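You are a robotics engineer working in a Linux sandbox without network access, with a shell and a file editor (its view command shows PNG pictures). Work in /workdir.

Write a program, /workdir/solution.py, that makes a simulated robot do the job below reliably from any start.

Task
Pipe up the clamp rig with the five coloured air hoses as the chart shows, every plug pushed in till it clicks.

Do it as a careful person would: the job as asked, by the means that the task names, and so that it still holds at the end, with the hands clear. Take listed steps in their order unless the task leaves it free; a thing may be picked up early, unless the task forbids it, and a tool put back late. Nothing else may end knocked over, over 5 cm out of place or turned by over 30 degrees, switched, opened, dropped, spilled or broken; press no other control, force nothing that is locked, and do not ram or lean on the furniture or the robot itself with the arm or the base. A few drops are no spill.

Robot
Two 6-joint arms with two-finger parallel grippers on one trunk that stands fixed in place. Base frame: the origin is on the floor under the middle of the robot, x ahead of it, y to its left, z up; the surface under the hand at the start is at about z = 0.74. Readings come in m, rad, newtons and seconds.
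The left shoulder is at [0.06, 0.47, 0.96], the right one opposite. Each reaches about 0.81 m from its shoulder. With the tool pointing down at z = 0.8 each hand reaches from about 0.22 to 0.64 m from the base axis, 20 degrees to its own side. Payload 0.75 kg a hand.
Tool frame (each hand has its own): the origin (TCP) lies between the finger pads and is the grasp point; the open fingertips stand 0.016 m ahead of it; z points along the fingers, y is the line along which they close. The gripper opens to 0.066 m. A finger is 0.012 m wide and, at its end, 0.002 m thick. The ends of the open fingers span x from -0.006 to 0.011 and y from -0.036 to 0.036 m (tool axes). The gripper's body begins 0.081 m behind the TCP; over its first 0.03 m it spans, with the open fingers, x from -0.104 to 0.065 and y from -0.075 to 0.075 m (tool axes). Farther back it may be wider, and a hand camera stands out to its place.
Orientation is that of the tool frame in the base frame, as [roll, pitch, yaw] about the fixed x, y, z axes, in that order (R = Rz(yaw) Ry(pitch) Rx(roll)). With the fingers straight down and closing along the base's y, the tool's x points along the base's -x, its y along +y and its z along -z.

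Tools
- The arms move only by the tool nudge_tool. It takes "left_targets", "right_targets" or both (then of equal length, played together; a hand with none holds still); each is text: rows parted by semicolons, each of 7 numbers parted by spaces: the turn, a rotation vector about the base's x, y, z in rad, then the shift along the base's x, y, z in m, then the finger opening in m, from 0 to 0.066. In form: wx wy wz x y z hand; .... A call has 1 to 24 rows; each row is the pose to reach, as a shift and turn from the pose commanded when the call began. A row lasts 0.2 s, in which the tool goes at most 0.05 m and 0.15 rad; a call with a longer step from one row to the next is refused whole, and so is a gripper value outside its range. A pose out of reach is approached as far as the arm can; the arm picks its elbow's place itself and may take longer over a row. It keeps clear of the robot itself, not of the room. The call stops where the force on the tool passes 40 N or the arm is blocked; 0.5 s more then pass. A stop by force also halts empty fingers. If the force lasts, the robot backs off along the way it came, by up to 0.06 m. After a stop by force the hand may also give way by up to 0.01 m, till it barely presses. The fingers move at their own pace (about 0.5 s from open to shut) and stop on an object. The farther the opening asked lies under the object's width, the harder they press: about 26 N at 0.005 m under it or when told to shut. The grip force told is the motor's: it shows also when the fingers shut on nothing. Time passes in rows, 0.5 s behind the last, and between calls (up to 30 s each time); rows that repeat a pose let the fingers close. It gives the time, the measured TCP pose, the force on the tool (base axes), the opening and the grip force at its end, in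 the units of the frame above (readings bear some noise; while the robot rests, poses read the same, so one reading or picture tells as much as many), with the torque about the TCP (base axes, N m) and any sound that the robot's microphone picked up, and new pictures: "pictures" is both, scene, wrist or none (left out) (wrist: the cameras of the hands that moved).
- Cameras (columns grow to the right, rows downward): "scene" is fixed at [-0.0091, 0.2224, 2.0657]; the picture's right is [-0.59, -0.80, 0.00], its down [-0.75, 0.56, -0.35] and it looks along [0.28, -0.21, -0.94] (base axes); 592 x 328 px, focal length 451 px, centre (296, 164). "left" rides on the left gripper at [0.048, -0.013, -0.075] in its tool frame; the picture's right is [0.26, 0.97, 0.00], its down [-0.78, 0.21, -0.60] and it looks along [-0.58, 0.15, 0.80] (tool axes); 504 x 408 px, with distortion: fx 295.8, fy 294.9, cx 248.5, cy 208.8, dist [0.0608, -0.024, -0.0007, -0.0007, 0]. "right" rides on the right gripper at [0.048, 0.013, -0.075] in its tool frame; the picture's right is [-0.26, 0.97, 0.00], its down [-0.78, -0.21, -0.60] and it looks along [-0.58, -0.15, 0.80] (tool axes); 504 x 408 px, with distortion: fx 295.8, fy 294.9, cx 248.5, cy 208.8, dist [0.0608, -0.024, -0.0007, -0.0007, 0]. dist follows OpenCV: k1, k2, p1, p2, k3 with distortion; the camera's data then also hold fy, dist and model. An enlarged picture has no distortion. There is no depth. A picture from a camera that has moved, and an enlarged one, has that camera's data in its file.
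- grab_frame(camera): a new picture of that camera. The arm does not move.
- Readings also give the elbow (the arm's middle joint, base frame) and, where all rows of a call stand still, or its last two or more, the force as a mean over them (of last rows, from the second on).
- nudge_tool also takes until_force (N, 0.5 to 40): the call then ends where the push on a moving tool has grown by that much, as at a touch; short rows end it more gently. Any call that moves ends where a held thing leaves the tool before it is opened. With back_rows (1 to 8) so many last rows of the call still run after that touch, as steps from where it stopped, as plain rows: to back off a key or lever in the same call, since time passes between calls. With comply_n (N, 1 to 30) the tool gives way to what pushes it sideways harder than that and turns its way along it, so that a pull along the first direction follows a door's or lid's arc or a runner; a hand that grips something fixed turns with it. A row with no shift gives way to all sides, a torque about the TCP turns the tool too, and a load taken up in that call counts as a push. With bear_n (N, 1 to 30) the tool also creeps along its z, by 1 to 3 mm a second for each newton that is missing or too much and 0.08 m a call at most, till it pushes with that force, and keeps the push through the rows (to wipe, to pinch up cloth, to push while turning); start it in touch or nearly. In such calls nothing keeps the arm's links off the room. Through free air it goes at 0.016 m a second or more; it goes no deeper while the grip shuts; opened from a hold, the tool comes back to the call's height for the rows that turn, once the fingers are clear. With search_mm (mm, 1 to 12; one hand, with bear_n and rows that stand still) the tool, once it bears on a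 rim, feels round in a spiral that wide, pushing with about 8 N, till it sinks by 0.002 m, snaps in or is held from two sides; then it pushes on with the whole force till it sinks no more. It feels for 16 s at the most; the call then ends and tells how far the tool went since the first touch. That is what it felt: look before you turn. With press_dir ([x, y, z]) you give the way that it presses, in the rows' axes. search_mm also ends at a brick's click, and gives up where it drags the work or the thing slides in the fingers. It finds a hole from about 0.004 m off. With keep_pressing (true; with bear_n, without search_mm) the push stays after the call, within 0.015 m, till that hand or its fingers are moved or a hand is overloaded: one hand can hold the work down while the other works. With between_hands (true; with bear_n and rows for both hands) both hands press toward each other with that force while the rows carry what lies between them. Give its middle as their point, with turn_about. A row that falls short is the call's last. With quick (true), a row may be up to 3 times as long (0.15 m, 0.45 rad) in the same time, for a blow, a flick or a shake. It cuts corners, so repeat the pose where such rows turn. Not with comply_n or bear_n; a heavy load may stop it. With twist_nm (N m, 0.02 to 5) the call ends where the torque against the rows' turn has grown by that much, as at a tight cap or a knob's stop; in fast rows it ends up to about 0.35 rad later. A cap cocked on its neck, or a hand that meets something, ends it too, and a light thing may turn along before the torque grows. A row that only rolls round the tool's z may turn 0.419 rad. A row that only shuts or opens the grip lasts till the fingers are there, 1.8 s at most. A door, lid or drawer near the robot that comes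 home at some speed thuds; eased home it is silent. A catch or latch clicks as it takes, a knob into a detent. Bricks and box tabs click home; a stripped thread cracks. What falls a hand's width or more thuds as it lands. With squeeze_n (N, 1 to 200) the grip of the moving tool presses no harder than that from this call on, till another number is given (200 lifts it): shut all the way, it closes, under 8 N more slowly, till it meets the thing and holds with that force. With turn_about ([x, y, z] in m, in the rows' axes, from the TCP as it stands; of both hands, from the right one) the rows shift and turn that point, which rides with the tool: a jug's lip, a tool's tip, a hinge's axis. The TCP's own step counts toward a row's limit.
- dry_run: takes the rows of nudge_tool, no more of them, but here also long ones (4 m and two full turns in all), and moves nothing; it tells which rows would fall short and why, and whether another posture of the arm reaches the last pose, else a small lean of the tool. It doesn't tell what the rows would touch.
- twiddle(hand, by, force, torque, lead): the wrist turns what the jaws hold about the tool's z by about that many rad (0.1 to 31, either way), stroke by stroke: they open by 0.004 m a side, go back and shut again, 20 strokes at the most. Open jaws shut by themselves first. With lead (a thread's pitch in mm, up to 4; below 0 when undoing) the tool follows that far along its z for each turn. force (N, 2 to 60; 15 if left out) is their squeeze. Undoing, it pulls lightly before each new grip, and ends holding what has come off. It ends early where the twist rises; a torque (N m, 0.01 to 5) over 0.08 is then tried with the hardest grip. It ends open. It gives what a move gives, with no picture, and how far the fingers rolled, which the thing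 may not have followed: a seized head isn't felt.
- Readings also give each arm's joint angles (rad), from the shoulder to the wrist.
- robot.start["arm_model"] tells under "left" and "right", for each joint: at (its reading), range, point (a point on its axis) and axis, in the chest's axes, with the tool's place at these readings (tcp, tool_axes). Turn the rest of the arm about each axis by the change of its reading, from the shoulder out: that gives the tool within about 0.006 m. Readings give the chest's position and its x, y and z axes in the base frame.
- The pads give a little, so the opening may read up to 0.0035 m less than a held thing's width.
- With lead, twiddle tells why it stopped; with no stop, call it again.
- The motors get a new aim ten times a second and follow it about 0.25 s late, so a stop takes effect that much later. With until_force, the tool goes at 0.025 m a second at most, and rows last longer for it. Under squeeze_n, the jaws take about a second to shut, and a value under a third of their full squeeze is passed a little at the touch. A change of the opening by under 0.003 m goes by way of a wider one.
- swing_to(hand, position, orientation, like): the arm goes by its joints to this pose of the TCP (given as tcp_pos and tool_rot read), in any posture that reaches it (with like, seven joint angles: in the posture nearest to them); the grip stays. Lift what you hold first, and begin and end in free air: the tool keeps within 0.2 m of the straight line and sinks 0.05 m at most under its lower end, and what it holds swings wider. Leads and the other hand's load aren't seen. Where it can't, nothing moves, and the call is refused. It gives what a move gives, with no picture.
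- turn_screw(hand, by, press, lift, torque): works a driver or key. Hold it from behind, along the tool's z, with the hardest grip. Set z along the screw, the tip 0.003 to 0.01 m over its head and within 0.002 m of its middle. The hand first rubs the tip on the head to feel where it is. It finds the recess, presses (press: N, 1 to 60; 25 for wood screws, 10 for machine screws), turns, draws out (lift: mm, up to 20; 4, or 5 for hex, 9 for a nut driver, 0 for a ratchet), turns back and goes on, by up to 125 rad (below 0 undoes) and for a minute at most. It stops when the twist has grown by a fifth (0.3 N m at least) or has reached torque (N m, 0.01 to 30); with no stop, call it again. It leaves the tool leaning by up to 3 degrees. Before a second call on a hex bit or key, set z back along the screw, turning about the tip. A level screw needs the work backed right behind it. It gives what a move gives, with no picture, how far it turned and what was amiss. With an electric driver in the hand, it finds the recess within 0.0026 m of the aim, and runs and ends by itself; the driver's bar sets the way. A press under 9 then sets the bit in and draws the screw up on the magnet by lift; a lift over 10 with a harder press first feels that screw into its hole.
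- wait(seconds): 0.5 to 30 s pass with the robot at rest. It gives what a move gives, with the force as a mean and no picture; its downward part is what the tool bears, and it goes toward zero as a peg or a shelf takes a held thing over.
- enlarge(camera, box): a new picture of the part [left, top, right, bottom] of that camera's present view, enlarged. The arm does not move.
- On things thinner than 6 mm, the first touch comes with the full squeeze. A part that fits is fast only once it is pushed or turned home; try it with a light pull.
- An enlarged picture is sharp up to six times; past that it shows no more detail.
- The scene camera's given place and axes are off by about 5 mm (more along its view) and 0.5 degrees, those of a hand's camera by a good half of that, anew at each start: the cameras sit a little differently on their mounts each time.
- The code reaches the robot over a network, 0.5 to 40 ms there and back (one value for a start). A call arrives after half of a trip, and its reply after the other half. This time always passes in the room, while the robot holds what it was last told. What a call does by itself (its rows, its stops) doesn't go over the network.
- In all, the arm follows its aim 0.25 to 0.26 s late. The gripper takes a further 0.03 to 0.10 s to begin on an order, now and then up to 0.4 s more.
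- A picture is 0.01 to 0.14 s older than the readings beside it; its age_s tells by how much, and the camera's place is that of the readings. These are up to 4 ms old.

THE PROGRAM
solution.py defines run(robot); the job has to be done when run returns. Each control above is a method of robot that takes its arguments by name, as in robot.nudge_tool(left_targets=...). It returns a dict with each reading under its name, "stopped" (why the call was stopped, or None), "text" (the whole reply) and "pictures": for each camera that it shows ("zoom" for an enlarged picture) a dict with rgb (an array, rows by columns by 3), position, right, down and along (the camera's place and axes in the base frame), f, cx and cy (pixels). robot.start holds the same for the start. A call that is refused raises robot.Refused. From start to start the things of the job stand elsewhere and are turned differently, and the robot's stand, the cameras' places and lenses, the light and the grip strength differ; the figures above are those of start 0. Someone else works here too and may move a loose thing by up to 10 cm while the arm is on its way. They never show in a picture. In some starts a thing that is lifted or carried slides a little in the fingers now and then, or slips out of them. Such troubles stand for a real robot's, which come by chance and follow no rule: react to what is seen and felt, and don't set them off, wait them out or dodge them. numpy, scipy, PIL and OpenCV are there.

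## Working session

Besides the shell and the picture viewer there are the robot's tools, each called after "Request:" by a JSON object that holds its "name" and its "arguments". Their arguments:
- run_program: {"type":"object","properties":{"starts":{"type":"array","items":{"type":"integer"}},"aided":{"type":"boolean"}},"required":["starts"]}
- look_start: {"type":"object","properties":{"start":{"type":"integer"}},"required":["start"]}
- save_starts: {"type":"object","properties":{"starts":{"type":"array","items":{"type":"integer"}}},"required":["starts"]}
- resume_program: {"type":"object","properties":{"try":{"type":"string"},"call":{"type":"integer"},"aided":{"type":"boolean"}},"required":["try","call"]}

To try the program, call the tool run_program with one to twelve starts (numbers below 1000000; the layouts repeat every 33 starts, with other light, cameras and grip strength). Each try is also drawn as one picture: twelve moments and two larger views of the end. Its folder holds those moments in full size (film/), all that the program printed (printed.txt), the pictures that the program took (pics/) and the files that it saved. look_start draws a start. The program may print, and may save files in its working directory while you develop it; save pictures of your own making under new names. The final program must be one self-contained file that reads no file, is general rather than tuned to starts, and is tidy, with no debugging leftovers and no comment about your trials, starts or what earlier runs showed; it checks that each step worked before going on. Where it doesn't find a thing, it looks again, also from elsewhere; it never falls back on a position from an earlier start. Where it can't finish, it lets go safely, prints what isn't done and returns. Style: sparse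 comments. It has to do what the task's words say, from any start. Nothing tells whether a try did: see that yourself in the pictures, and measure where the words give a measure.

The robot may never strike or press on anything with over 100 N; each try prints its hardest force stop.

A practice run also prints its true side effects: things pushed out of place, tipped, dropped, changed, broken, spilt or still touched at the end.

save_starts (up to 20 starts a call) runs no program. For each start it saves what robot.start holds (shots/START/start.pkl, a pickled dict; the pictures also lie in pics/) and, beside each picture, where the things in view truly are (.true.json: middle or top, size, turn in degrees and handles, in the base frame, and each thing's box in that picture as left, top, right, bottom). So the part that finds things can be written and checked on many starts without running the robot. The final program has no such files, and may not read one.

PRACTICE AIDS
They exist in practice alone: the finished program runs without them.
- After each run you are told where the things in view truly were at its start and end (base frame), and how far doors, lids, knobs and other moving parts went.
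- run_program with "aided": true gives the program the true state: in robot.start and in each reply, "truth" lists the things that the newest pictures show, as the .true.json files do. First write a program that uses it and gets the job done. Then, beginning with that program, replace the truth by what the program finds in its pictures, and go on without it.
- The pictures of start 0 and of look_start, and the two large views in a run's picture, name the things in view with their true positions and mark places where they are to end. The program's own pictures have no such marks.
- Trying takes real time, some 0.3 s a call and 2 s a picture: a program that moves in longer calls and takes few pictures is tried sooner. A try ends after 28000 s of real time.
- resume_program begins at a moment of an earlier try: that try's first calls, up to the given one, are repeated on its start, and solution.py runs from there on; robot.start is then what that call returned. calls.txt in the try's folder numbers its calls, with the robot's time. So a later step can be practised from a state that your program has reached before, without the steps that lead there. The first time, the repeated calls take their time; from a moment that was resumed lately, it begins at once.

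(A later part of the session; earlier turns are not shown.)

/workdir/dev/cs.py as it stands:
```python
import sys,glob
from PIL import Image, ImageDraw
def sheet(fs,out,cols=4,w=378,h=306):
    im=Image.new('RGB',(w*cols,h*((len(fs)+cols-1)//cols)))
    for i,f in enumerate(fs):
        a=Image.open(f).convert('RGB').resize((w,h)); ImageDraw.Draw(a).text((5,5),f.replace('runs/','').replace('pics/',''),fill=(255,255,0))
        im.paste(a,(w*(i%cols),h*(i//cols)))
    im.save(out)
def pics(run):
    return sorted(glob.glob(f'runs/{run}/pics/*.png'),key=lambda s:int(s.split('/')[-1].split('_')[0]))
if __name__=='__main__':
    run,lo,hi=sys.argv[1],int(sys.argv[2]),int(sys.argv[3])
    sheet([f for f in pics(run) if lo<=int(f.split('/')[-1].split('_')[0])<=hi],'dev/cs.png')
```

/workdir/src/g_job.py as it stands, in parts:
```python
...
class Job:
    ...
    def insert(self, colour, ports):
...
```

```bash
cd /workdir && for d in runs/056_*; do echo == $d; grep -E " take |  held |refind" $d/log.txt | head -9 | cut -c1-150; done; cat dev/base.py | head -40; python3 - <<'E'
import sys
sys.path.insert(0,'dev')
from cs import pics,sheet
fs=[f for f in pics('056_start464') if 66<=int(f.split('/')[-1].split('_')[0])<165]
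sheet(fs[:35],'dev/cs.png',7,270,218)
E
```

```text
== runs/056_start122
[50]  take right side [ 0.07 -0.17  0.98] 63.0
[52]   refind [ 372.  -240.9  749.8] tilt 83 az -144 s=0.66 err [ 2.  -3.9  1.8] ttilt 90 moved [0.9 0.3 1.3]
[54]   refind [ 371.1 -241.2  748.9] tilt 86 az -143 s=0.74 err [ 1.1 -4.2  0.9] ttilt 90 moved [-0.9 -0.3 -0.9]
[64]   held right tip [37.8  0.6 22.6] slant 69.2 y 0.5 s=0.74 w=13.3 | [ 364.3 -363.9  778. ] tilt 89 az -144 s=0.74 err [ 0.3 -3.9  2. ] ttilt 90
[68]   held right tip [37.2  0.5 23.6] slant 68.1 y 0.2 s=0.70 w=13.2 | [ 223.5 -151.7 1126.1] tilt 76 az -180 s=0.70 err [ 1.5 -2.7  1.1] ttilt 79
[76]   held right tip [37.2  0.1 23.5] slant 68.5 y -0.3 s=0.71 w=13.2 | [ 269.8   -9.7 1126.4] tilt 76 az 90 s=0.71 err [ 2.8 -2.7  0.4] ttilt 79
[81]  take left side [-0.88  0.46 -0.08] 50.0
[83]   refind [ 318.  -102.9  926.7] tilt 26 az 52 s=0.68 err [-0.  -4.9 -0.3] ttilt 27 moved [-2.8  0.6 -0. ]
[85]   refind [ 316.9 -102.7  926.7] tilt 27 az 49 s=0.74 err [-1.1 -4.7 -0.3] ttilt 27 moved [-1.1  0.2  0.1]
== runs/056_start125
[50]  take right side [-0.05 -0.02  1.  ] 63.0
[52]   refind [ 276.  -200.7  748.1] tilt 83 az -162 s=0.65 err [-3.   0.3  1.1] ttilt 90 moved [0.3 0.4 1.7]
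[54]   refind [ 276.1 -201.1  745. ] tilt 82 az -160 s=0.69 err [-2.9 -0.1 -2. ] ttilt 90 moved [ 0.1 -0.4 -3.1]
[64]   held right tip [31.5  0.4 20.1] slant 68.2 y 0.6 s=0.76 w=13.2 | [ 277.7 -315.5  778.2] tilt 86 az -164 s=0.76 err [-2.3 -0.5  0.2] ttilt 90
[68]   held right tip [31.4  0.2 20.1] slant 68.4 y 0.3 s=0.72 w=13.2 | [ 230.  -150.2 1127.9] tilt 77 az 180 s=0.72 err [-2.  -0.2 -0.1] ttilt 81
[72]  take left side [-0.    0.99 -0.17] 50.0
[74]   refind [ 307.8 -206.   882.4] tilt 10 az -95 s=0.55 err [-6.2  0.  -1.6] ttilt 11 moved [-1.5  0.6 -0.7]
[76]   refind [ 307.8 -204.1  882.3] tilt 12 az -94 s=0.66 err [-6.2  1.9 -1.7] ttilt 11 moved [-0.   1.9 -0.1]
[82]   held left tip [24.8 -0.3 27.1] slant 47.9 y 0.4 s=0.60 w=14.1 | [310.5 -58.9 951.6] tilt 12 az -92 s=0.60 err [-4.5  0.1  0.6] ttilt 11
== runs/056_start158
[50]  take right side [-0.07 -0.02  1.  ] 63.0
[52]   refind [ 277.1 -200.1  748.1] tilt 82 az -162 s=0.59 err [-1.9 -0.1  1.1] ttilt 90 moved [0.2 1.8 0.5]
[54]   refind [ 276.9 -201.2  745.4] tilt 82 az -160 s=0.68 err [-2.1 -1.2 -1.6] ttilt 90 moved [-0.2 -1.1 -2.8]
[63]   held right tip [31.2 -0.3 21. ] slant 68.2 y -0.8 s=0.73 w=13.4 | [ 275.2 -320.9  776.8] tilt 87 az -162 s=0.73 err [-1.8 -0.9 -0.2] ttilt 91
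[67]   held right tip [31.1 -0.2 21. ] slant 68.3 y -0.5 s=0.71 w=13.4 | [ 229.3 -150.5 1130.3] tilt 77 az -179 s=0.71 err [-0.7 -0.5  0.3] ttilt 81
[71]  take left side [-0.    0.99 -0.16] 50.0
[73]   refind [ 308.4 -205.3  885.7] tilt 10 az -93 s=0.56 err [-3.6  0.7 -1.3] ttilt 10 moved [-1.2  2.4 -0.2]
[75]   refind [ 308.5 -204.3  885.9] tilt 11 az -92 s=0.65 err [-3.5  1.7 -1.1] ttilt 10 moved [0.1 1.1 0.3]
[81]   held left tip [25.6 -0.8 26. ] slant 48.3 y -0.7 s=0.68 w=14.0 | [303.2 -54.8 956.6] tilt 12 az -96 s=0.68 err [-2.8  0.2 -0.4] ttilt 10
== runs/056_start356
[50]  take right side [-0.05 -0.02  1.  ] 63.0
[52]   refind [ 275.5 -199.2  756.4] tilt 101 az -164 s=0.63 err [-3.5  1.8  9.4] ttilt 90 moved [-0.   1.8  8.4]
[54]   refind [ 275.4 -200.   754.8] tilt 100 az -161 s=0.72 err [-3.6  1.   7.8] ttilt 90 moved [-0.  -0.8 -1.6]
[63]   held right tip [26.  -1.2 29.4] slant 58.8 y -2.6 s=0.64 w=13.6 | [ 277.1 -318.4  778.5] tilt 87 az -163 s=0.64 err [-2.9  0.6  1.5] ttilt 90
[67]   held right tip [27.8 -0.1 26.2] slant 67.2 y -0.4 s=0.65 w=13.2 | [ 233.2 -150.1 1123.4] tilt 76 az -179 s=0.65 err [-1.8  0.9  1.4] ttilt 79
[71]  take left side [-0.    0.99 -0.13] 50.0
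[73]   refind [ 311.1 -207.8  877.3] tilt 7 az 100 s=0.54 err [-5.9 -3.8 -3.7] ttilt 10 moved [-3.8  5.2 -0.8]
[75]   refind [ 310.6 -203.6  879.4] tilt 9 az -94 s=0.63 err [-6.4  0.4 -1.6] ttilt 10 moved [-0.5  4.2  2.1]
[81]   held left tip [20.1  0.7 37.5] slant 39.2 y -1.0 s=0.59 w=13.4 | [311.1 -63.6 947.3] tilt 8 az -109 s=0.59 err [-4.9 -6.6 -2.7] ttilt 10
== runs/056_start452
[50]  take right side [-0.09 -0.06  0.99] 63.0
[52]   refind [ 347.  -207.9  749.2] tilt 87 az -143 s=0.64 err [ 2.  -4.9  1.2] ttilt 90 moved [0.2 0.  2. ]
[54]   refind [ 346.7 -208.1  748.3] tilt 87 az -143 s=0.71 err [ 1.7 -5.1  0.3] ttilt 90 moved [-0.3 -0.2 -0.8]
[91]  take right side [ 0.18 -0.07  0.98] 50.0
[94]   refind [ 347.3 -210.5  749.9] tilt 88 az 42 s=0.70 err [ 1.3 -6.5  1.9] ttilt 90 moved [-0.8 -1.   2.4]
[96]   refind [ 347.2 -209.6  749.5] tilt 88 az 42 s=0.75 err [ 1.2 -5.6  1.5] ttilt 90 moved [-0.1  0.9 -0.4]
[102]   held right tip [25.8  0.1 30.7] slant 51.5 y 0.0 s=0.77 w=13.1 | [ 344.7 -208.8  778.3] tilt 89 az 42 s=0.77 err [-0.3 -4.8  0.3] ttilt 91
[107]   held right tip [24.8  0.1 31.7] slant 48.8 y -0.6 s=0.64 w=13.7 | [ 235.3 -149.4 1121.1] tilt 57 az -179 s=0.64 err [ 2.3 -2.4  0.1] ttilt 63
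[111]  take left side [-0.32  0.94 -0.13] 50.0
== runs/056_start455
[50]  take right side [-0.1  -0.03  0.99] 63.0
[52]   refind [ 277.1 -201.1  747.9] tilt 80 az -160 s=0.64 err [-1.9 -0.1  0.9] ttilt 90 moved [ 0.6 -0.3  1.8]
[54]   refind [ 277.  -201.3  744.1] tilt 78 az -159 s=0.68 err [-2.  -0.3 -2.9] ttilt 90 moved [-0.  -0.3 -3.8]
[64]   held right tip [31.8  0.  19. ] slant 70.5 y -0.2 s=0.71 w=13.6 | [ 280.2 -319.3  778. ] tilt 86 az -161 s=0.71 err [-2.8 -1.3 -0. ] ttilt 90
[68]   held right tip [32.  -0.1 18.1] slant 72.5 y -0.6 s=0.66 w=13.6 | [ 229.5 -147.  1129.9] tilt 81 az -179 s=0.66 err [-1.5  0.  -0.1] ttilt 85
[72]  take left side [-0.    0.99 -0.16] 50.0
[74]   refind [ 308.8 -204.7  879.8] tilt 8 az -92 s=0.46 err [-4.2 -1.7 -2.2] ttilt 10 moved [-1.5  1.5 -0.6]
[76]   refind [ 308.4 -201.9  880.2] tilt 11 az -90 s=0.57 err [-4.6  1.1 -1.8] ttilt 10 moved [-0.5  2.7  0.4]
[82]   held left tip [24.7 -0.3 27.2] slant 47.0 y 0.3 s=0.62 w=14.0 | [306.5 -53.1 951.9] tilt 12 az -89 s=0.62 err [-3.5 -0.1 -0.1] ttilt 11
== runs/056_start462
[50]  take right side [-0.12 -0.05  0.99] 56.0
[52]   refind [ 454.3 -314.9  749.2] tilt 83 az -158 s=0.67 err [14.3 11.1  1.2] ttilt 90 moved [0.2 0.9 3.3]
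[54]   refind [ 453.2 -315.4  747.8] tilt 84 az -157 s=0.73 err [13.2 10.6 -0.2] ttilt 90 moved [-1.1 -0.4 -1.4]
[60]   held right tip [28.8  0.1 27.5] slant 59.9 y 0.1 s=0.76 w=13.4 | [ 452.3 -316.5  774.1] tilt 87 az -158 s=0.76 err [13.3 10.5  0.1] ttilt 90
[64]   held right tip [28.8  0.  27.5] slant 60.2 y 0.1 s=0.73 w=13.3 | [ 229.  -151.5 1131.3] tilt 69 az 180 s=0.73 err [8.  8.5 0.3] ttilt 72
[68]  take left side [-0.49  0.85  0.22] 50.0
[70]   refind [ 333.3 -118.1  900. ] tilt 16 az 155 s=0.66 err [ 9.3  7.9 -0. ] ttilt 16 moved [-1.   1.9  0.7]
[72]   refind [ 332.1 -117.1  900.8] tilt 14 az 159 s=0.74 err [8.1 8.9 0.8] ttilt 16 moved [-1.2  1.   0.9]
[78]   held left tip [24.5 -0.4 27.4] slant 47.8 y -0.6 s=0.58 w=14.0 | [258.5  11.7 970.3] tilt 14 az 161 s=0.58 err [5.5 6.7 0.3] ttilt 16
== runs/056_start464
[50]  take right side [-0.17  0.09  0.98] 56.0
[52]   refind [ 336.2 -267.1  749.3] tilt 89 az -146 s=0.63 err [-4.8 -1.1  1.3] ttilt 91 moved [0.4 0.6 1.1]
[54]   refind [ 335.8 -266.9  748.8] tilt 88 az -146 s=0.71 err [-5.2 -0.9  0.8] ttilt 91 moved [-0.4  0.2 -0.5]
[64]   held right tip [40.5  1.2 27.9] slant 66.8 y 1.2 s=0.72 w=13.2 | [ 322.2 -388.1  778.8] tilt 94 az -149 s=0.72 err [-7.8 -0.1  2.8] ttilt 96
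[68]   held right tip [39.8  0.9 28.9] slant 65.6 y 0.9 s=0.76 w=13.3 | [ 220.9 -149.3 1122.4] tilt 74 az 178 s=0.76 err [-6.1  4.7 -0.6] ttilt 78
[72]  take left side [-0.42  0.9  -0.1 ] 50.0
[74]   refind [ 385.7 -141.1  859.1] tilt 34 az 14 s=0.67 err [-2.3 -0.1  1.1] ttilt 33 moved [-1.9  3.4  1.5]
[76]   refind [ 385.3 -140.8  858.5] tilt 34 az 12 s=0.74 err [-2.7  0.2  0.5] ttilt 33 moved [-0.4  0.3 -0.6]
[82]   held left tip [26.8 -0.7 27.1] slant 48.6 y -0.9 s=0.62 w=13.4 | [322.4  -4.9 925. ] tilt 33 az 11 s=0.62 err [-2.6 -0.9  1. ] ttilt 32
== runs/056_start472
[48]  take right side [ 0.04 -0.18  0.98] 56.0
[50]   refind [ 330.2 -228.   749.3] tilt 87 az -148 s=0.64 err [7.2 3.  1.3] ttilt 88 moved [ 3.  -1.3 -0.1]
[52]   refind [ 327.4 -227.4  748.1] tilt 85 az -148 s=0.67 err [4.4 3.6 0.1] ttilt 88 moved [-2.9  0.6 -1.2]
[62]   held right tip [40.2 -0.9 21.7] slant 73.7 y -2.0 s=0.67 w=13.6 | [ 320.7 -352.2  781.8] tilt 98 az -144 s=0.67 err [5.7 2.8 2.8] ttilt 99
[66]   held right tip [39.  -1.  23.9] slant 71.3 y -2.0 s=0.70 w=13.6 | [ 220.1 -150.4 1127.2] tilt 80 az -178 s=0.70 err [4.1 5.6 0.2] ttilt 84
[82]   held right tip [39.1 -0.8 23.7] slant 71.8 y -1.5 s=0.76 w=13.6 | [ 297.6  -46.7 1122.9] tilt 80 az 111 s=0.76 err [ 4.6  6.3 -0.1] ttilt 83
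[94]  take left side [-0.63  0.6   0.5 ] 50.0
[104]   held right tip [39.1  0.3 23.4] slant 72.3 y 0.2 s=0.74 w=13.5 | [ 221.7 -155.4 1124.3] tilt 81 az 180 s=0.74 err [3.7 5.6 0.3] ttilt 84
[117]   held right tip [39.1  0.8 23.5] slant 72.3 y 0.9 s=0.79 w=13.5 | [ 285.3 -264.7 1129.9] tilt 82 az 29 s=0.79 err [5.3 4.3 1.9] ttilt 84
== runs/056_start485
[50]  take right side [ 0.09 -0.15  0.98] 63.0
[52]   refind [ 371.8 -241.7  749.8] tilt 88 az -143 s=0.70 err [ 1.8 -4.7  1.8] ttilt 90 moved [ 0.5 -0.1  1. ]
[54]   refind [ 371.3 -241.6  748.8] tilt 86 az -143 s=0.73 err [ 1.3 -4.6  0.8] ttilt 90 moved [-0.5  0.1 -1.1]
[63]   held right tip [36.4  1.1 26.1] slant 65.4 y 1.1 s=0.74 w=13.1 | [ 363.  -362.3  778.3] tilt 91 az -144 s=0.74 err [ 1.  -4.3  1.3] ttilt 92
[67]   held right tip [36.1  0.9 26.6] slant 64.7 y 0.8 s=0.75 w=13.1 | [ 223.5 -149.2 1123.4] tilt 74 az 179 s=0.75 err [ 1.5 -2.2  1.4] ttilt 76
[75]   held right tip [35.9  0.5 26.7] slant 64.8 y 0.2 s=0.77 w=13.1 | [ 270.9  -12.6 1122.9] tilt 73 az 90 s=0.77 err [ 1.9 -2.6  0.9] ttilt 76
[80]  take left side [-0.9   0.44 -0.08] 50.0
[82]   refind [ 320.5 -104.8  929.5] tilt 26 az 54 s=0.69 err [-0.5 -4.8  0.5] ttilt 26 moved [-3.4  2.1  0.5]
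[84]   refind [ 320.2 -104.7  929. ] tilt 27 az 52 s=0.75 err [-0.8 -4.7 -0. ] ttilt 26 moved [-0.3  0.1 -0.5]
== runs/056_start488
[50]  take right side [-0.11 -0.04  0.99] 63.0
[52]   refind [ 277.  -201.4  746.2] tilt 78 az -160 s=0.58 err [-2.  -0.4 -0.8] ttilt 90 moved [ 1.1 -0.2 -1.7]
[54]   refind [ 275.4 -201.9  749. ] tilt 90 az -160 s=0.62 err [-3.6 -0.9  2. ] ttilt 90 moved [-1.6 -0.4  2.9]
[64]   held right tip [30.   0.3 21.1] slant 74.7 y 1.2 s=0.63 w=13.4 | [ 280.7 -318.4  776.3] tilt 89 az -163 s=0.63 err [-2.3 -1.4 -1.7] ttilt 90
[68]   held right tip [29.9  0.5 21. ] slant 72.0 y 0.5 s=0.59 w=13.4 | [ 231.  -148.8 1126.5] tilt 81 az 180 s=0.59 err [-1.   0.2 -0.5] ttilt 85
[72]  take left side [-0.    0.99 -0.14] 50.0
[74]   refind [ 305.9 -210.6  876.3] tilt 9 az 101 s=0.60 err [-7.1 -3.6 -2.7] ttilt 10 moved [-4.6  6.8 -1.1]
[76]   refind [ 305.7 -206.4  877.8] tilt 10 az -89 s=0.68 err [-7.3  0.6 -1.2] ttilt 10 moved [-0.1  4.1  1.5]
[82]   held left tip [20.8  0.3 35.5] slant 40.8 y -1.5 s=0.61 w=14.1 | [307.7 -66.1 943.9] tilt 8 az -111 s=0.61 err [-4.3 -8.1 -2.1] ttilt 11
import numpy as np, cv2, pickle, time, os
from scipy.spatial.transform import Rotation as Rot
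np.set_printoptions(precision=4,suppress=True,linewidth=200)
def unit(v):
    v=np.asarray(v,float); return v/np.linalg.norm(v)
def rpy(a): return Rot.from_euler('xyz',a).as_matrix()
def rv(R): return Rot.from_matrix(R).as_rotvec()
def vr(v): return Rot.from_rotvec(v).as_matrix()
DOWN=np.diag([-1.,1,-1]); UP=np.array([0,0,1.])
LOG=[]
def log(*a):
    with open('log.txt','a') as f: print(*a,file=f)
def frame(z,xhint):
    z=unit(z); x=unit(np.array(xhint,float)-z*np.dot(xhint,z)); return np.column_stack([x,np.cross(z,x),z])
class Bot:
    def __init__(s,robot):
        s.r=robot; s.last=robot.start; s.w={h:s.last[h+'_width'] for h in('left','right')}
        s.cmd={h:s.pose(h) for h in s.w}; LOG.append(('start',{},robot.start,dict(s.cmd)))
    def pose(s,h): return np.array(s.last[h+'_tcp_pos']),rpy(s.last[h+'_tool_rot'])
    def call(s,name,**k):
        t=time.time()
        r=getattr(s.r,name)(**k)
        if 'left_tcp_pos' in r: s.last=r
        LOG.append((name,k,r,dict(s.cmd))); 
        s.dt=time.time()-t
        return r
    def rep(s,h,tag=''):
        p1,R1=s.pose(h); p,R=s.cmd[h]
        log(len(LOG)-1,h,tag,np.round(p,4),'err',np.round((p1-p)*1000,1),np.round(np.degrees(rv(R1@R.T)),1),'F',s.last[h+'_force'],'w',s.last[h+'_width'],s.last[h+'_finger_force'],'t',s.last['t'],'q',np.round(s.last[h+'_joint angles'],2),s.last['stopped'] or '',s.last.get('sound',''))
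    def go(s,h,p=None,R=None,w=None,speed=1,hold=0,**k):
        p0,R0=s.cmd[h]
        if R is None: R=R0
        if p is None: p=p0
        d=np.array(p)-p0; a=rv(R@R0.T)
        n=max(1,int(np.ceil(max(np.linalg.norm(d)/0.045,np.linalg.norm(a)/0.14)/speed)))
        if w is not None: s.w[h]=w
        s.cmd[h]=(np.array(p),R)
        while n>0:
            m=min(n,24-hold)
            rows=';'.join(' '.join('%.5f'%x for x in (*(a*min(i+1,m)/n),*(d*min(i+1,m)/n),min(s.w[h],.066))) for i in range(m+hold))
```

View /workdir/dev/cs.png

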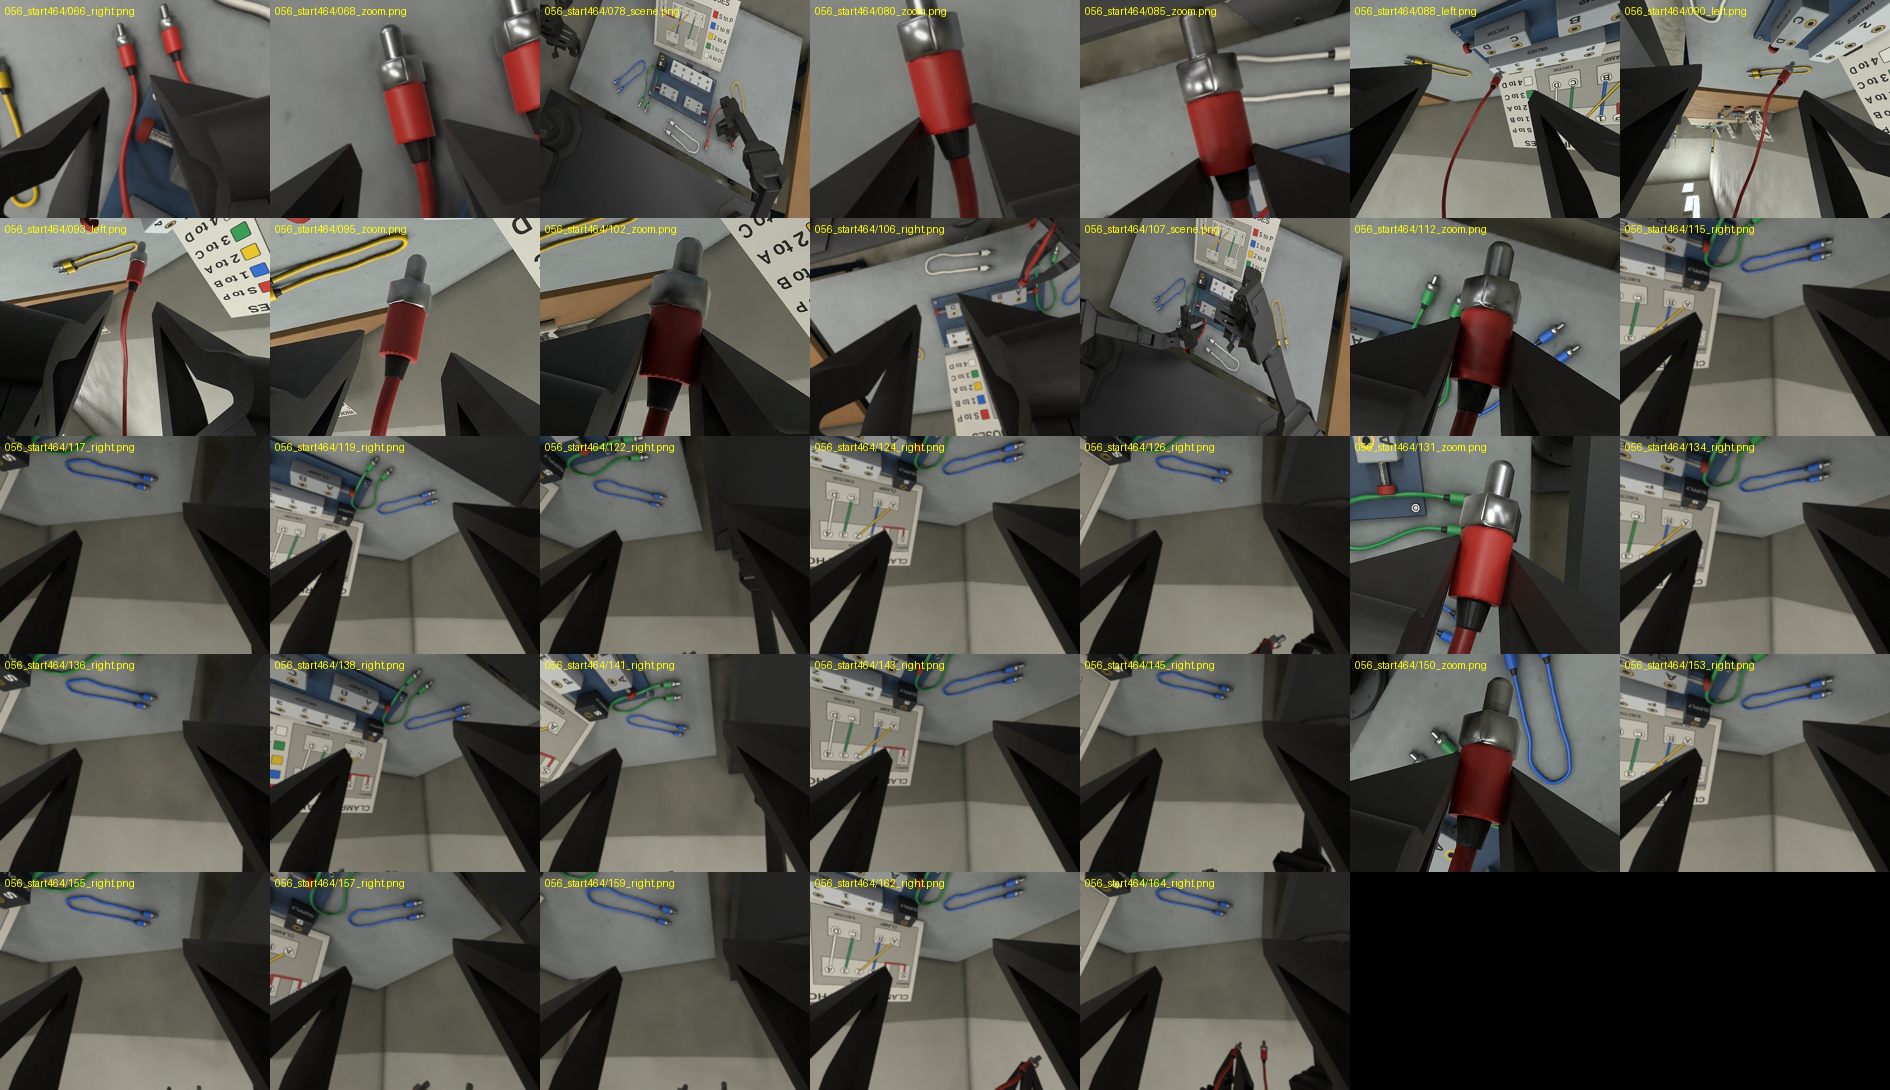

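View /workdir/runs/056_start464/film.png

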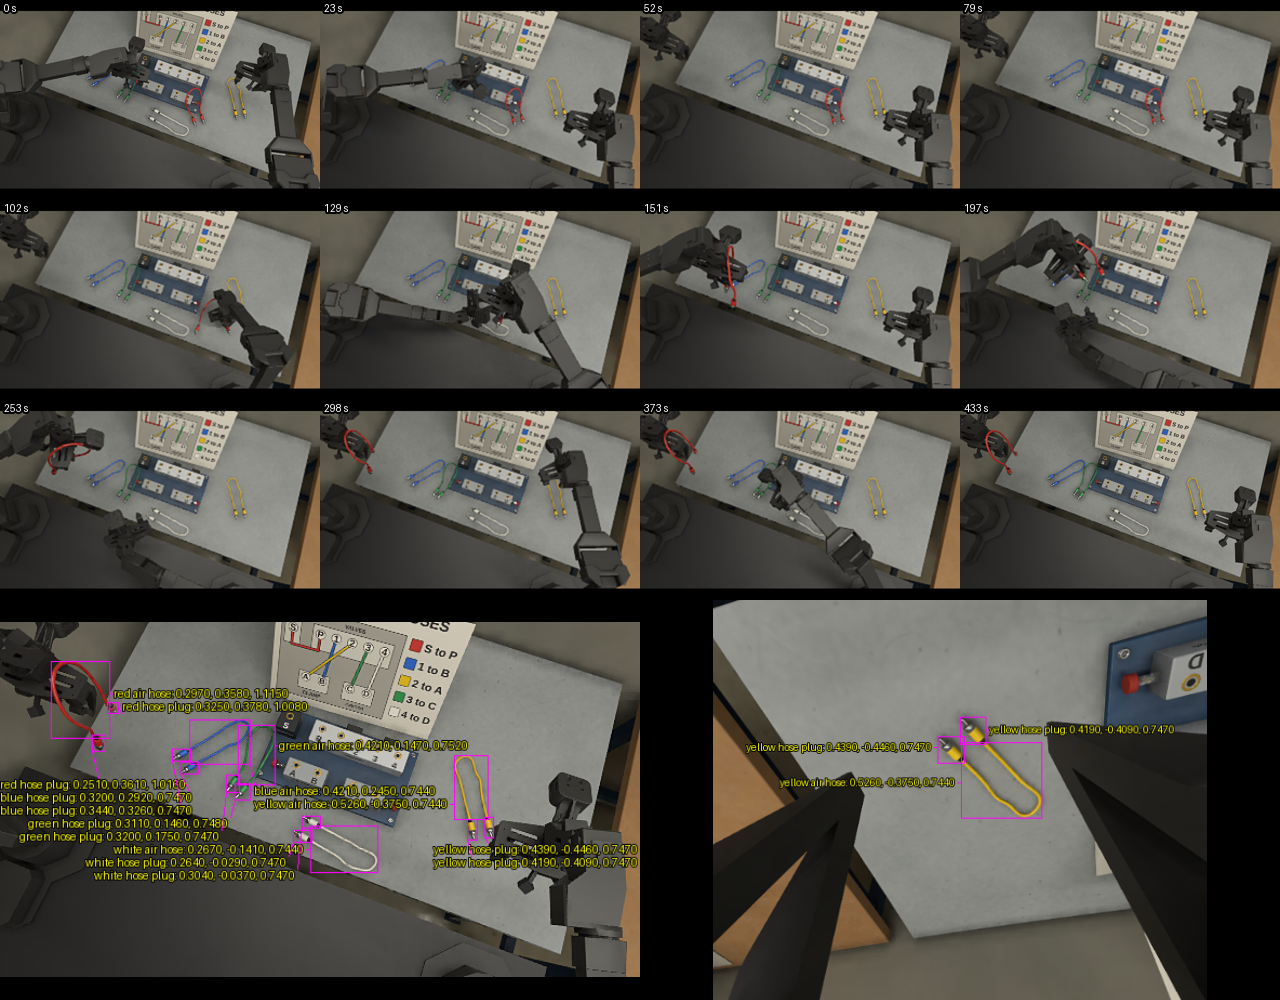

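```bash
cd /workdir; ls; ls src dev; wc -l src/*.py; md5sum solution.py dev/solution_0*.py
```

```text
__pycache__
dev
pics
runs
shots
solution.py
src
src_024
src_026
src_027
src_031
src_032
src_033
src_034
src_036
src_039
src_046
src_053
start0
dev:
base.py
cal0.pkl
cal13.pkl
cal8.pkl
check037.png
check039.png
closeC.png
closeC.py
cs.png
cs.py
cs2.png
cs3.png
dabs.py
drops.py
e1.py
e10.py
e11.py
e12.py
e13.py
e14.py
e15.py
e16.py
e17.py
e2.py
e3.py
e4.py
e5.py
e6.py
e7.py
e8.py
e9.py
ed.py
ent.py
found0.pkl
found1.pkl
helddata.py
hl.py
hook.py
kin.py
lag.pkl
lagdata.py
last_a.png
last_b.png
last_c.png
last_d.png
lastviews.py
lg.sh
lib.py
m1.py
m2.py
m3.py
m4.py
m5.py
mk.sh
plot.py
rg.sh
rings.py
sh.py
sheet.py
solution_039.py
solution_046.py
solution_053.py
sub.py
sum.sh
sv.py
sv2.py
t1.py
t10.py
t12.py
t13.py
t14.py
t15.py
t16.py
t17.py
t18.py
t19.py
t2.py
t20.py
t21.py
t22.py
t23.py
t24.py
t25.py
t26.py
t27.py
t28.py
t29.py
t3.py
t30.py
t31.py
t32.py
t33.py
t34.py
t35.py
t36.py
t37.py
t38.py
t39.py
t4.py
t40.py
t41.py
t42.py
t43.py
t44.py
t45.py
t5.py
t50.py
t6.py
t60.py
t61.py
t62.py
t63.py
t64.py
t65.py
t66.py
t67.py
t68.py
t69.py
t7.py
t70.py
t71.py
t72.py
t73.py
t74.py
t75.py
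t76.py
t77.py
t78.py
t79.py
t8.py
t80.py
t81.py
t82.py
t83.py
t84.py
t85.py
t86.py
t87.py
t88.py
t9.py
t90.py
t91.py
t92.py
t93.py
t94.py
u1.py
u2.py
v
weval.py
wfeat.py
wres.pkl
wset.py
x1.py
zl2.py
zline.py

src:
a_geom.py
b_calib.py
c_motion.py
d_plugs.py
e_plan.py
f_survey.py
g_job.py
   115 src/a_geom.py
   278 src/b_calib.py
   255 src/c_motion.py
   341 src/d_plugs.py
   321 src/e_plan.py
   128 src/f_survey.py
   676 src/g_job.py
  2114 total
2212def558337d02d492e0de1ef2ccc8  solution.py
065398419f2e2bce8ec7b9437e7aa31d  dev/solution_039.py
b86446fb0c50dbc2097aebcdc185abeb  dev/solution_046.py
53da2fefeab1184d08fcfd8271848f7b  dev/solution_053.py
```

```bash
cd /workdir; diff -ru src_053 src
```

```text
diff -ru src_053/e_plan.py src/e_plan.py
--- src_053/e_plan.py	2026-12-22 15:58:11.722657422 +0000
+++ src/e_plan.py	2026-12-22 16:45:37.814859824 +0000
@@ -5,6 +5,7 @@
 RIG_PARTS = np.array([[(-37, -118, -40), (18, 119, 0)], [(-139, 46, -40), (-94, 144, 0)], [(-139, -99, -40), (-94, 0, 0)],
                       [(-36, 156, -40), (18, 204, 10)], [(-158, -143, -52), (41, 214, -40)], [(18, -100, -40), (43, 100, -2)],
                       [(-129, -143, -40), (-105, 190, -8)], [(18, 165, -52), (110, 195, 0)]]) / 1000
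+ROD_ENDS = np.array([(-117, -125, -20), (-117, 170, -20)]) / 1000
 PLATFORM = np.array([[(-0.5, -0.6, 0.0), (0.18, 0.6, 0.825)]])
 HOSE_LENGTH = 0.33
 GRIP_AT = -0.0105
@@ -22,7 +23,7 @@
 
 
 HAND_BODY = np.vstack([lattice((-30, 0, 30), range(-75, 76, 25), (-81, -110)), lattice((48, 65), (-22, 0, 22), (-68, -95)),
-                       lattice((-97, -65), (-25, 0, 25), (-98,)), lattice((-104, -70), (-25, 25), (-118, -150)),
+                       lattice((-97, -81, -65, -48), (-25, 0, 25), (-98,)), lattice((-104, -70), (-25, 25), (-118, -150)),
                        lattice((-35, 35), (-40, 40), (-150, -200))])
 
 
@@ -172,7 +173,7 @@
         for roll, slant in itertools.product(np.radians(np.arange(0, 360, 10)), np.radians(slants)):
             side = across @ heading(roll)
             p, R = grasp_pose(plug, side, slant)
-            qs = [arm.solve(p - back * R[:, 2], R) for back in (0, 0.07)]
+            qs = [arm.solve(p - back * R[:, 2], R) for back in (0, 0.02, 0.045, 0.07)]
             if any(q is None or q[4] < 0.2 for q in qs) or R[2, 2] > 0.1 or side @ under > 0.3:
                 continue
             balls = [body(arm, q, 0.026) for q in qs]
@@ -180,7 +181,7 @@
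             apart = min(ball_gap(b, other) for b in balls)
             if min(fingers, rest) > 0 and self.gap(balls[0]) > -0.003 and apart > 0.02:
                 cost = (max(awkward(q) for q in qs) + self.brush(balls[0]) + 3 * abs(slant - SLANT)
-                        + 100 * max(0, 0.006 - fingers, 0.012 - rest) + 20 * max(0, 0.05 - apart))
+                        + 100 * max(0, 0.006 - fingers, 0.012 - rest, 0.04 - 5 * rest) + 20 * max(0, 0.05 - apart))
                 if hose is None:
                     cost += 2 * (across[2, 0] - side[2]) * across[2, 0]
                 else:
@@ -188,6 +189,21 @@
                 options.append((cost, side, slant))
         return options
 
+    def clear_grasp(self, arm, plug, side, slant, depth):
+        """The grasp pose, with its slant changed a little if the gripper's body needs that."""
+        def clearance(pose):
+            qs = [arm.solve(pose[0] - back * pose[1][:, 2], pose[1]) for back in (0, 0.03)]
+            return min(0.006, *(-1 if q is None else self.gap([part[48:] for part in body(arm, q)]) for q in qs))
+
+        return max((grasp_pose(plug, side, slant + change, depth) for change in (0, 0.05, -0.05, 0.1, -0.1, 0.16)), key=clearance)
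+
+    def way_out(self, hose):
+        """The level direction in which a hose that may run under a piston rod comes free; None if it lies clear."""
+        for end in ROD_ENDS:
+            if cdist(hose[:, :2], self.cal.to_world(end)[None, :2]).min() < 0.04:
+                return heading(self.cal.rig[2] + np.sign(end[1]) * np.pi / 2)
+        return None
+
     def grip_depth(self, arm, plug, side, slant):
         """How near to the tool point the plug can be taken without the fingertips touching anything."""
         for depth in (0.006, 0.0085):
diff -ru src_053/g_job.py src/g_job.py
--- src_053/g_job.py	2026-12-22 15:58:11.722628946 +0000
+++ src/g_job.py	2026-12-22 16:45:37.817317154 +0000
@@ -243,12 +243,12 @@
         plug = self.refind(arm.look(), colour, plug)
         for bound in (0.015, 0.008):
             for _ in range(3):
-                p, R = grasp_pose(plug, side, slant, depth)
+                p, R = self.room.clear_grasp(arm, plug, side, slant, depth)
                 arm.move(p + shift - 0.03 * R[:, 2], R, step=0.012)
                 before, plug = plug, self.refind(arm.look(plug.at(-0.008), 2), colour, plug)
                 if norm(plug.centre - before.centre) < 0.007:
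                     break
-            p = grasp_pose(plug, side, slant, depth)[0] + shift
+            p = p + plug.at(GRIP_AT) - before.at(GRIP_AT) + shift
             arm.move(p - 0.007 * R[:, 2], R, step=0.006)
             if norm(p - arm.pose()[0]) > 0.015 or arm.close_in(p, R) > bound:
                 raise Halt(f"something is in the way to the {colour} plug")
@@ -282,6 +282,16 @@
         for back in (0, 0.06):
             arm.move(p + 0.045 * UP - back * R[:, 2], R, step=0.008)
 
+    def slide_out(self, arm, way):
+        """Draws the held hose along low over the table."""
+        p, R = arm.pose()
+        arm.move(p + 0.02 * UP, R, step=0.008)
+        for length in (0.12, 0.09, 0.06):
+            path = arm.line(p + 0.02 * UP + length * way, R, 0.008)
+            if path and all(self.room.gap(body(arm, q)) > 0.005 for q in path):
+                arm.follow(path)
+                break
+
     def holds(self, arm, plug, hose, ports):
         """The ways to get hold of a plug, by itself or by a stretch of its hose: (cost, what is gripped, side, slant)."""
         other = self.other(arm)
@@ -300,8 +310,8 @@
         """Picks up a loose plug; any grip will do where the right one isn't possible."""
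         options = []
         for plugs, views in self.locate(colour):
-            for plug in plugs:
-                hose = trace_hose(views, colour, plug)
+            hoses = [trace_hose(views, colour, plug) for plug in plugs]
+            for plug, hose in zip(plugs, hoses):
                 options += [(cost + norm(shoulder(arm.hand) - plug.centre) - plug.score, arm, plug, *hold)
                             for arm in self.arms.values() for cost, *hold in self.holds(arm, plug, hose, ports)]
             if options:
@@ -317,7 +327,10 @@
             raise BadGrip(arm, "hangs by its hose and has to be set down")
         self.take(arm, colour, plug, side, slant, next((p for p in plugs if p is not plug), None))
         p, R = arm.pose()
-        arm.move(p + 0.03 * UP, R, step=0.008)
+        way = self.room.way_out(np.vstack(hoses)) if len(ports) == 2 else None
+        if way is not None:
+            self.slide_out(arm, way)
+        arm.move(np.r_[arm.pose()[0][:2], p[2] + 0.03], R, step=0.008)
         self.gauge_held(arm, colour)
         if slant > 1.2:
             raise BadGrip(arm, "has to be laid down better")
@@ -403,12 +416,15 @@
 
     # Plugging in
 
+    def leans(self, arm, port):
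+        """The ways in which this hand, gripping as it does, can plug this port."""
+        return self.room.leans(arm, arm.held, self.cal.port(port)) if arm in self.room.hands_for(port) else []
+
     def share(self, ports):
         """Which holding hand takes which port, and how it leans there; the right hand comes first."""
-        hands = {port: self.room.hands_for(port) for port in ports}
         holders = [arm for arm in reversed(self.arms.values()) if arm.held]
-        able = [arm for arm in holders if any(arm in hands[port] for port in ports)] or holders
-        leans = {(arm, port): arm in hands[port] and self.room.leans(arm, arm.held, self.cal.port(port)) for arm in able for port in ports}
+        leans = {(arm, port): self.leans(arm, port) for arm in holders for port in ports}
+        able = [arm for arm in holders if any(leans[arm, port] for port in ports)] or holders
         plans = []
         for order in itertools.permutations(ports, len(able)):
             pairs, crossed = list(zip(able, order)), max(0, PORTS[order[0]][1] - PORTS[order[-1]][1])
@@ -563,7 +579,7 @@
         self.let_go(arm)
 
     def pass_on(self, arm, colour):
-        """Sets the last plug of a hose down for the other hand."""
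+        """Sets the last plug of a hose down, for the other hand or a better grip."""
         self.gauge_held(arm, colour)
         self.put_down(arm)
         self.park(arm)
@@ -595,7 +611,7 @@
         holders = [arm for arm in self.arms.values() if arm.held]
         if self.entered:
             self.seat(colour)
-        elif len(holders) == len(todo) == 1 and holders[0] not in self.takers:
+        elif len(holders) == len(todo) == 1 and not self.leans(holders[0], todo[0]):
             self.pass_on(holders[0], colour)
         elif len(holders) == len(todo):
             self.insert(colour, todo)
```

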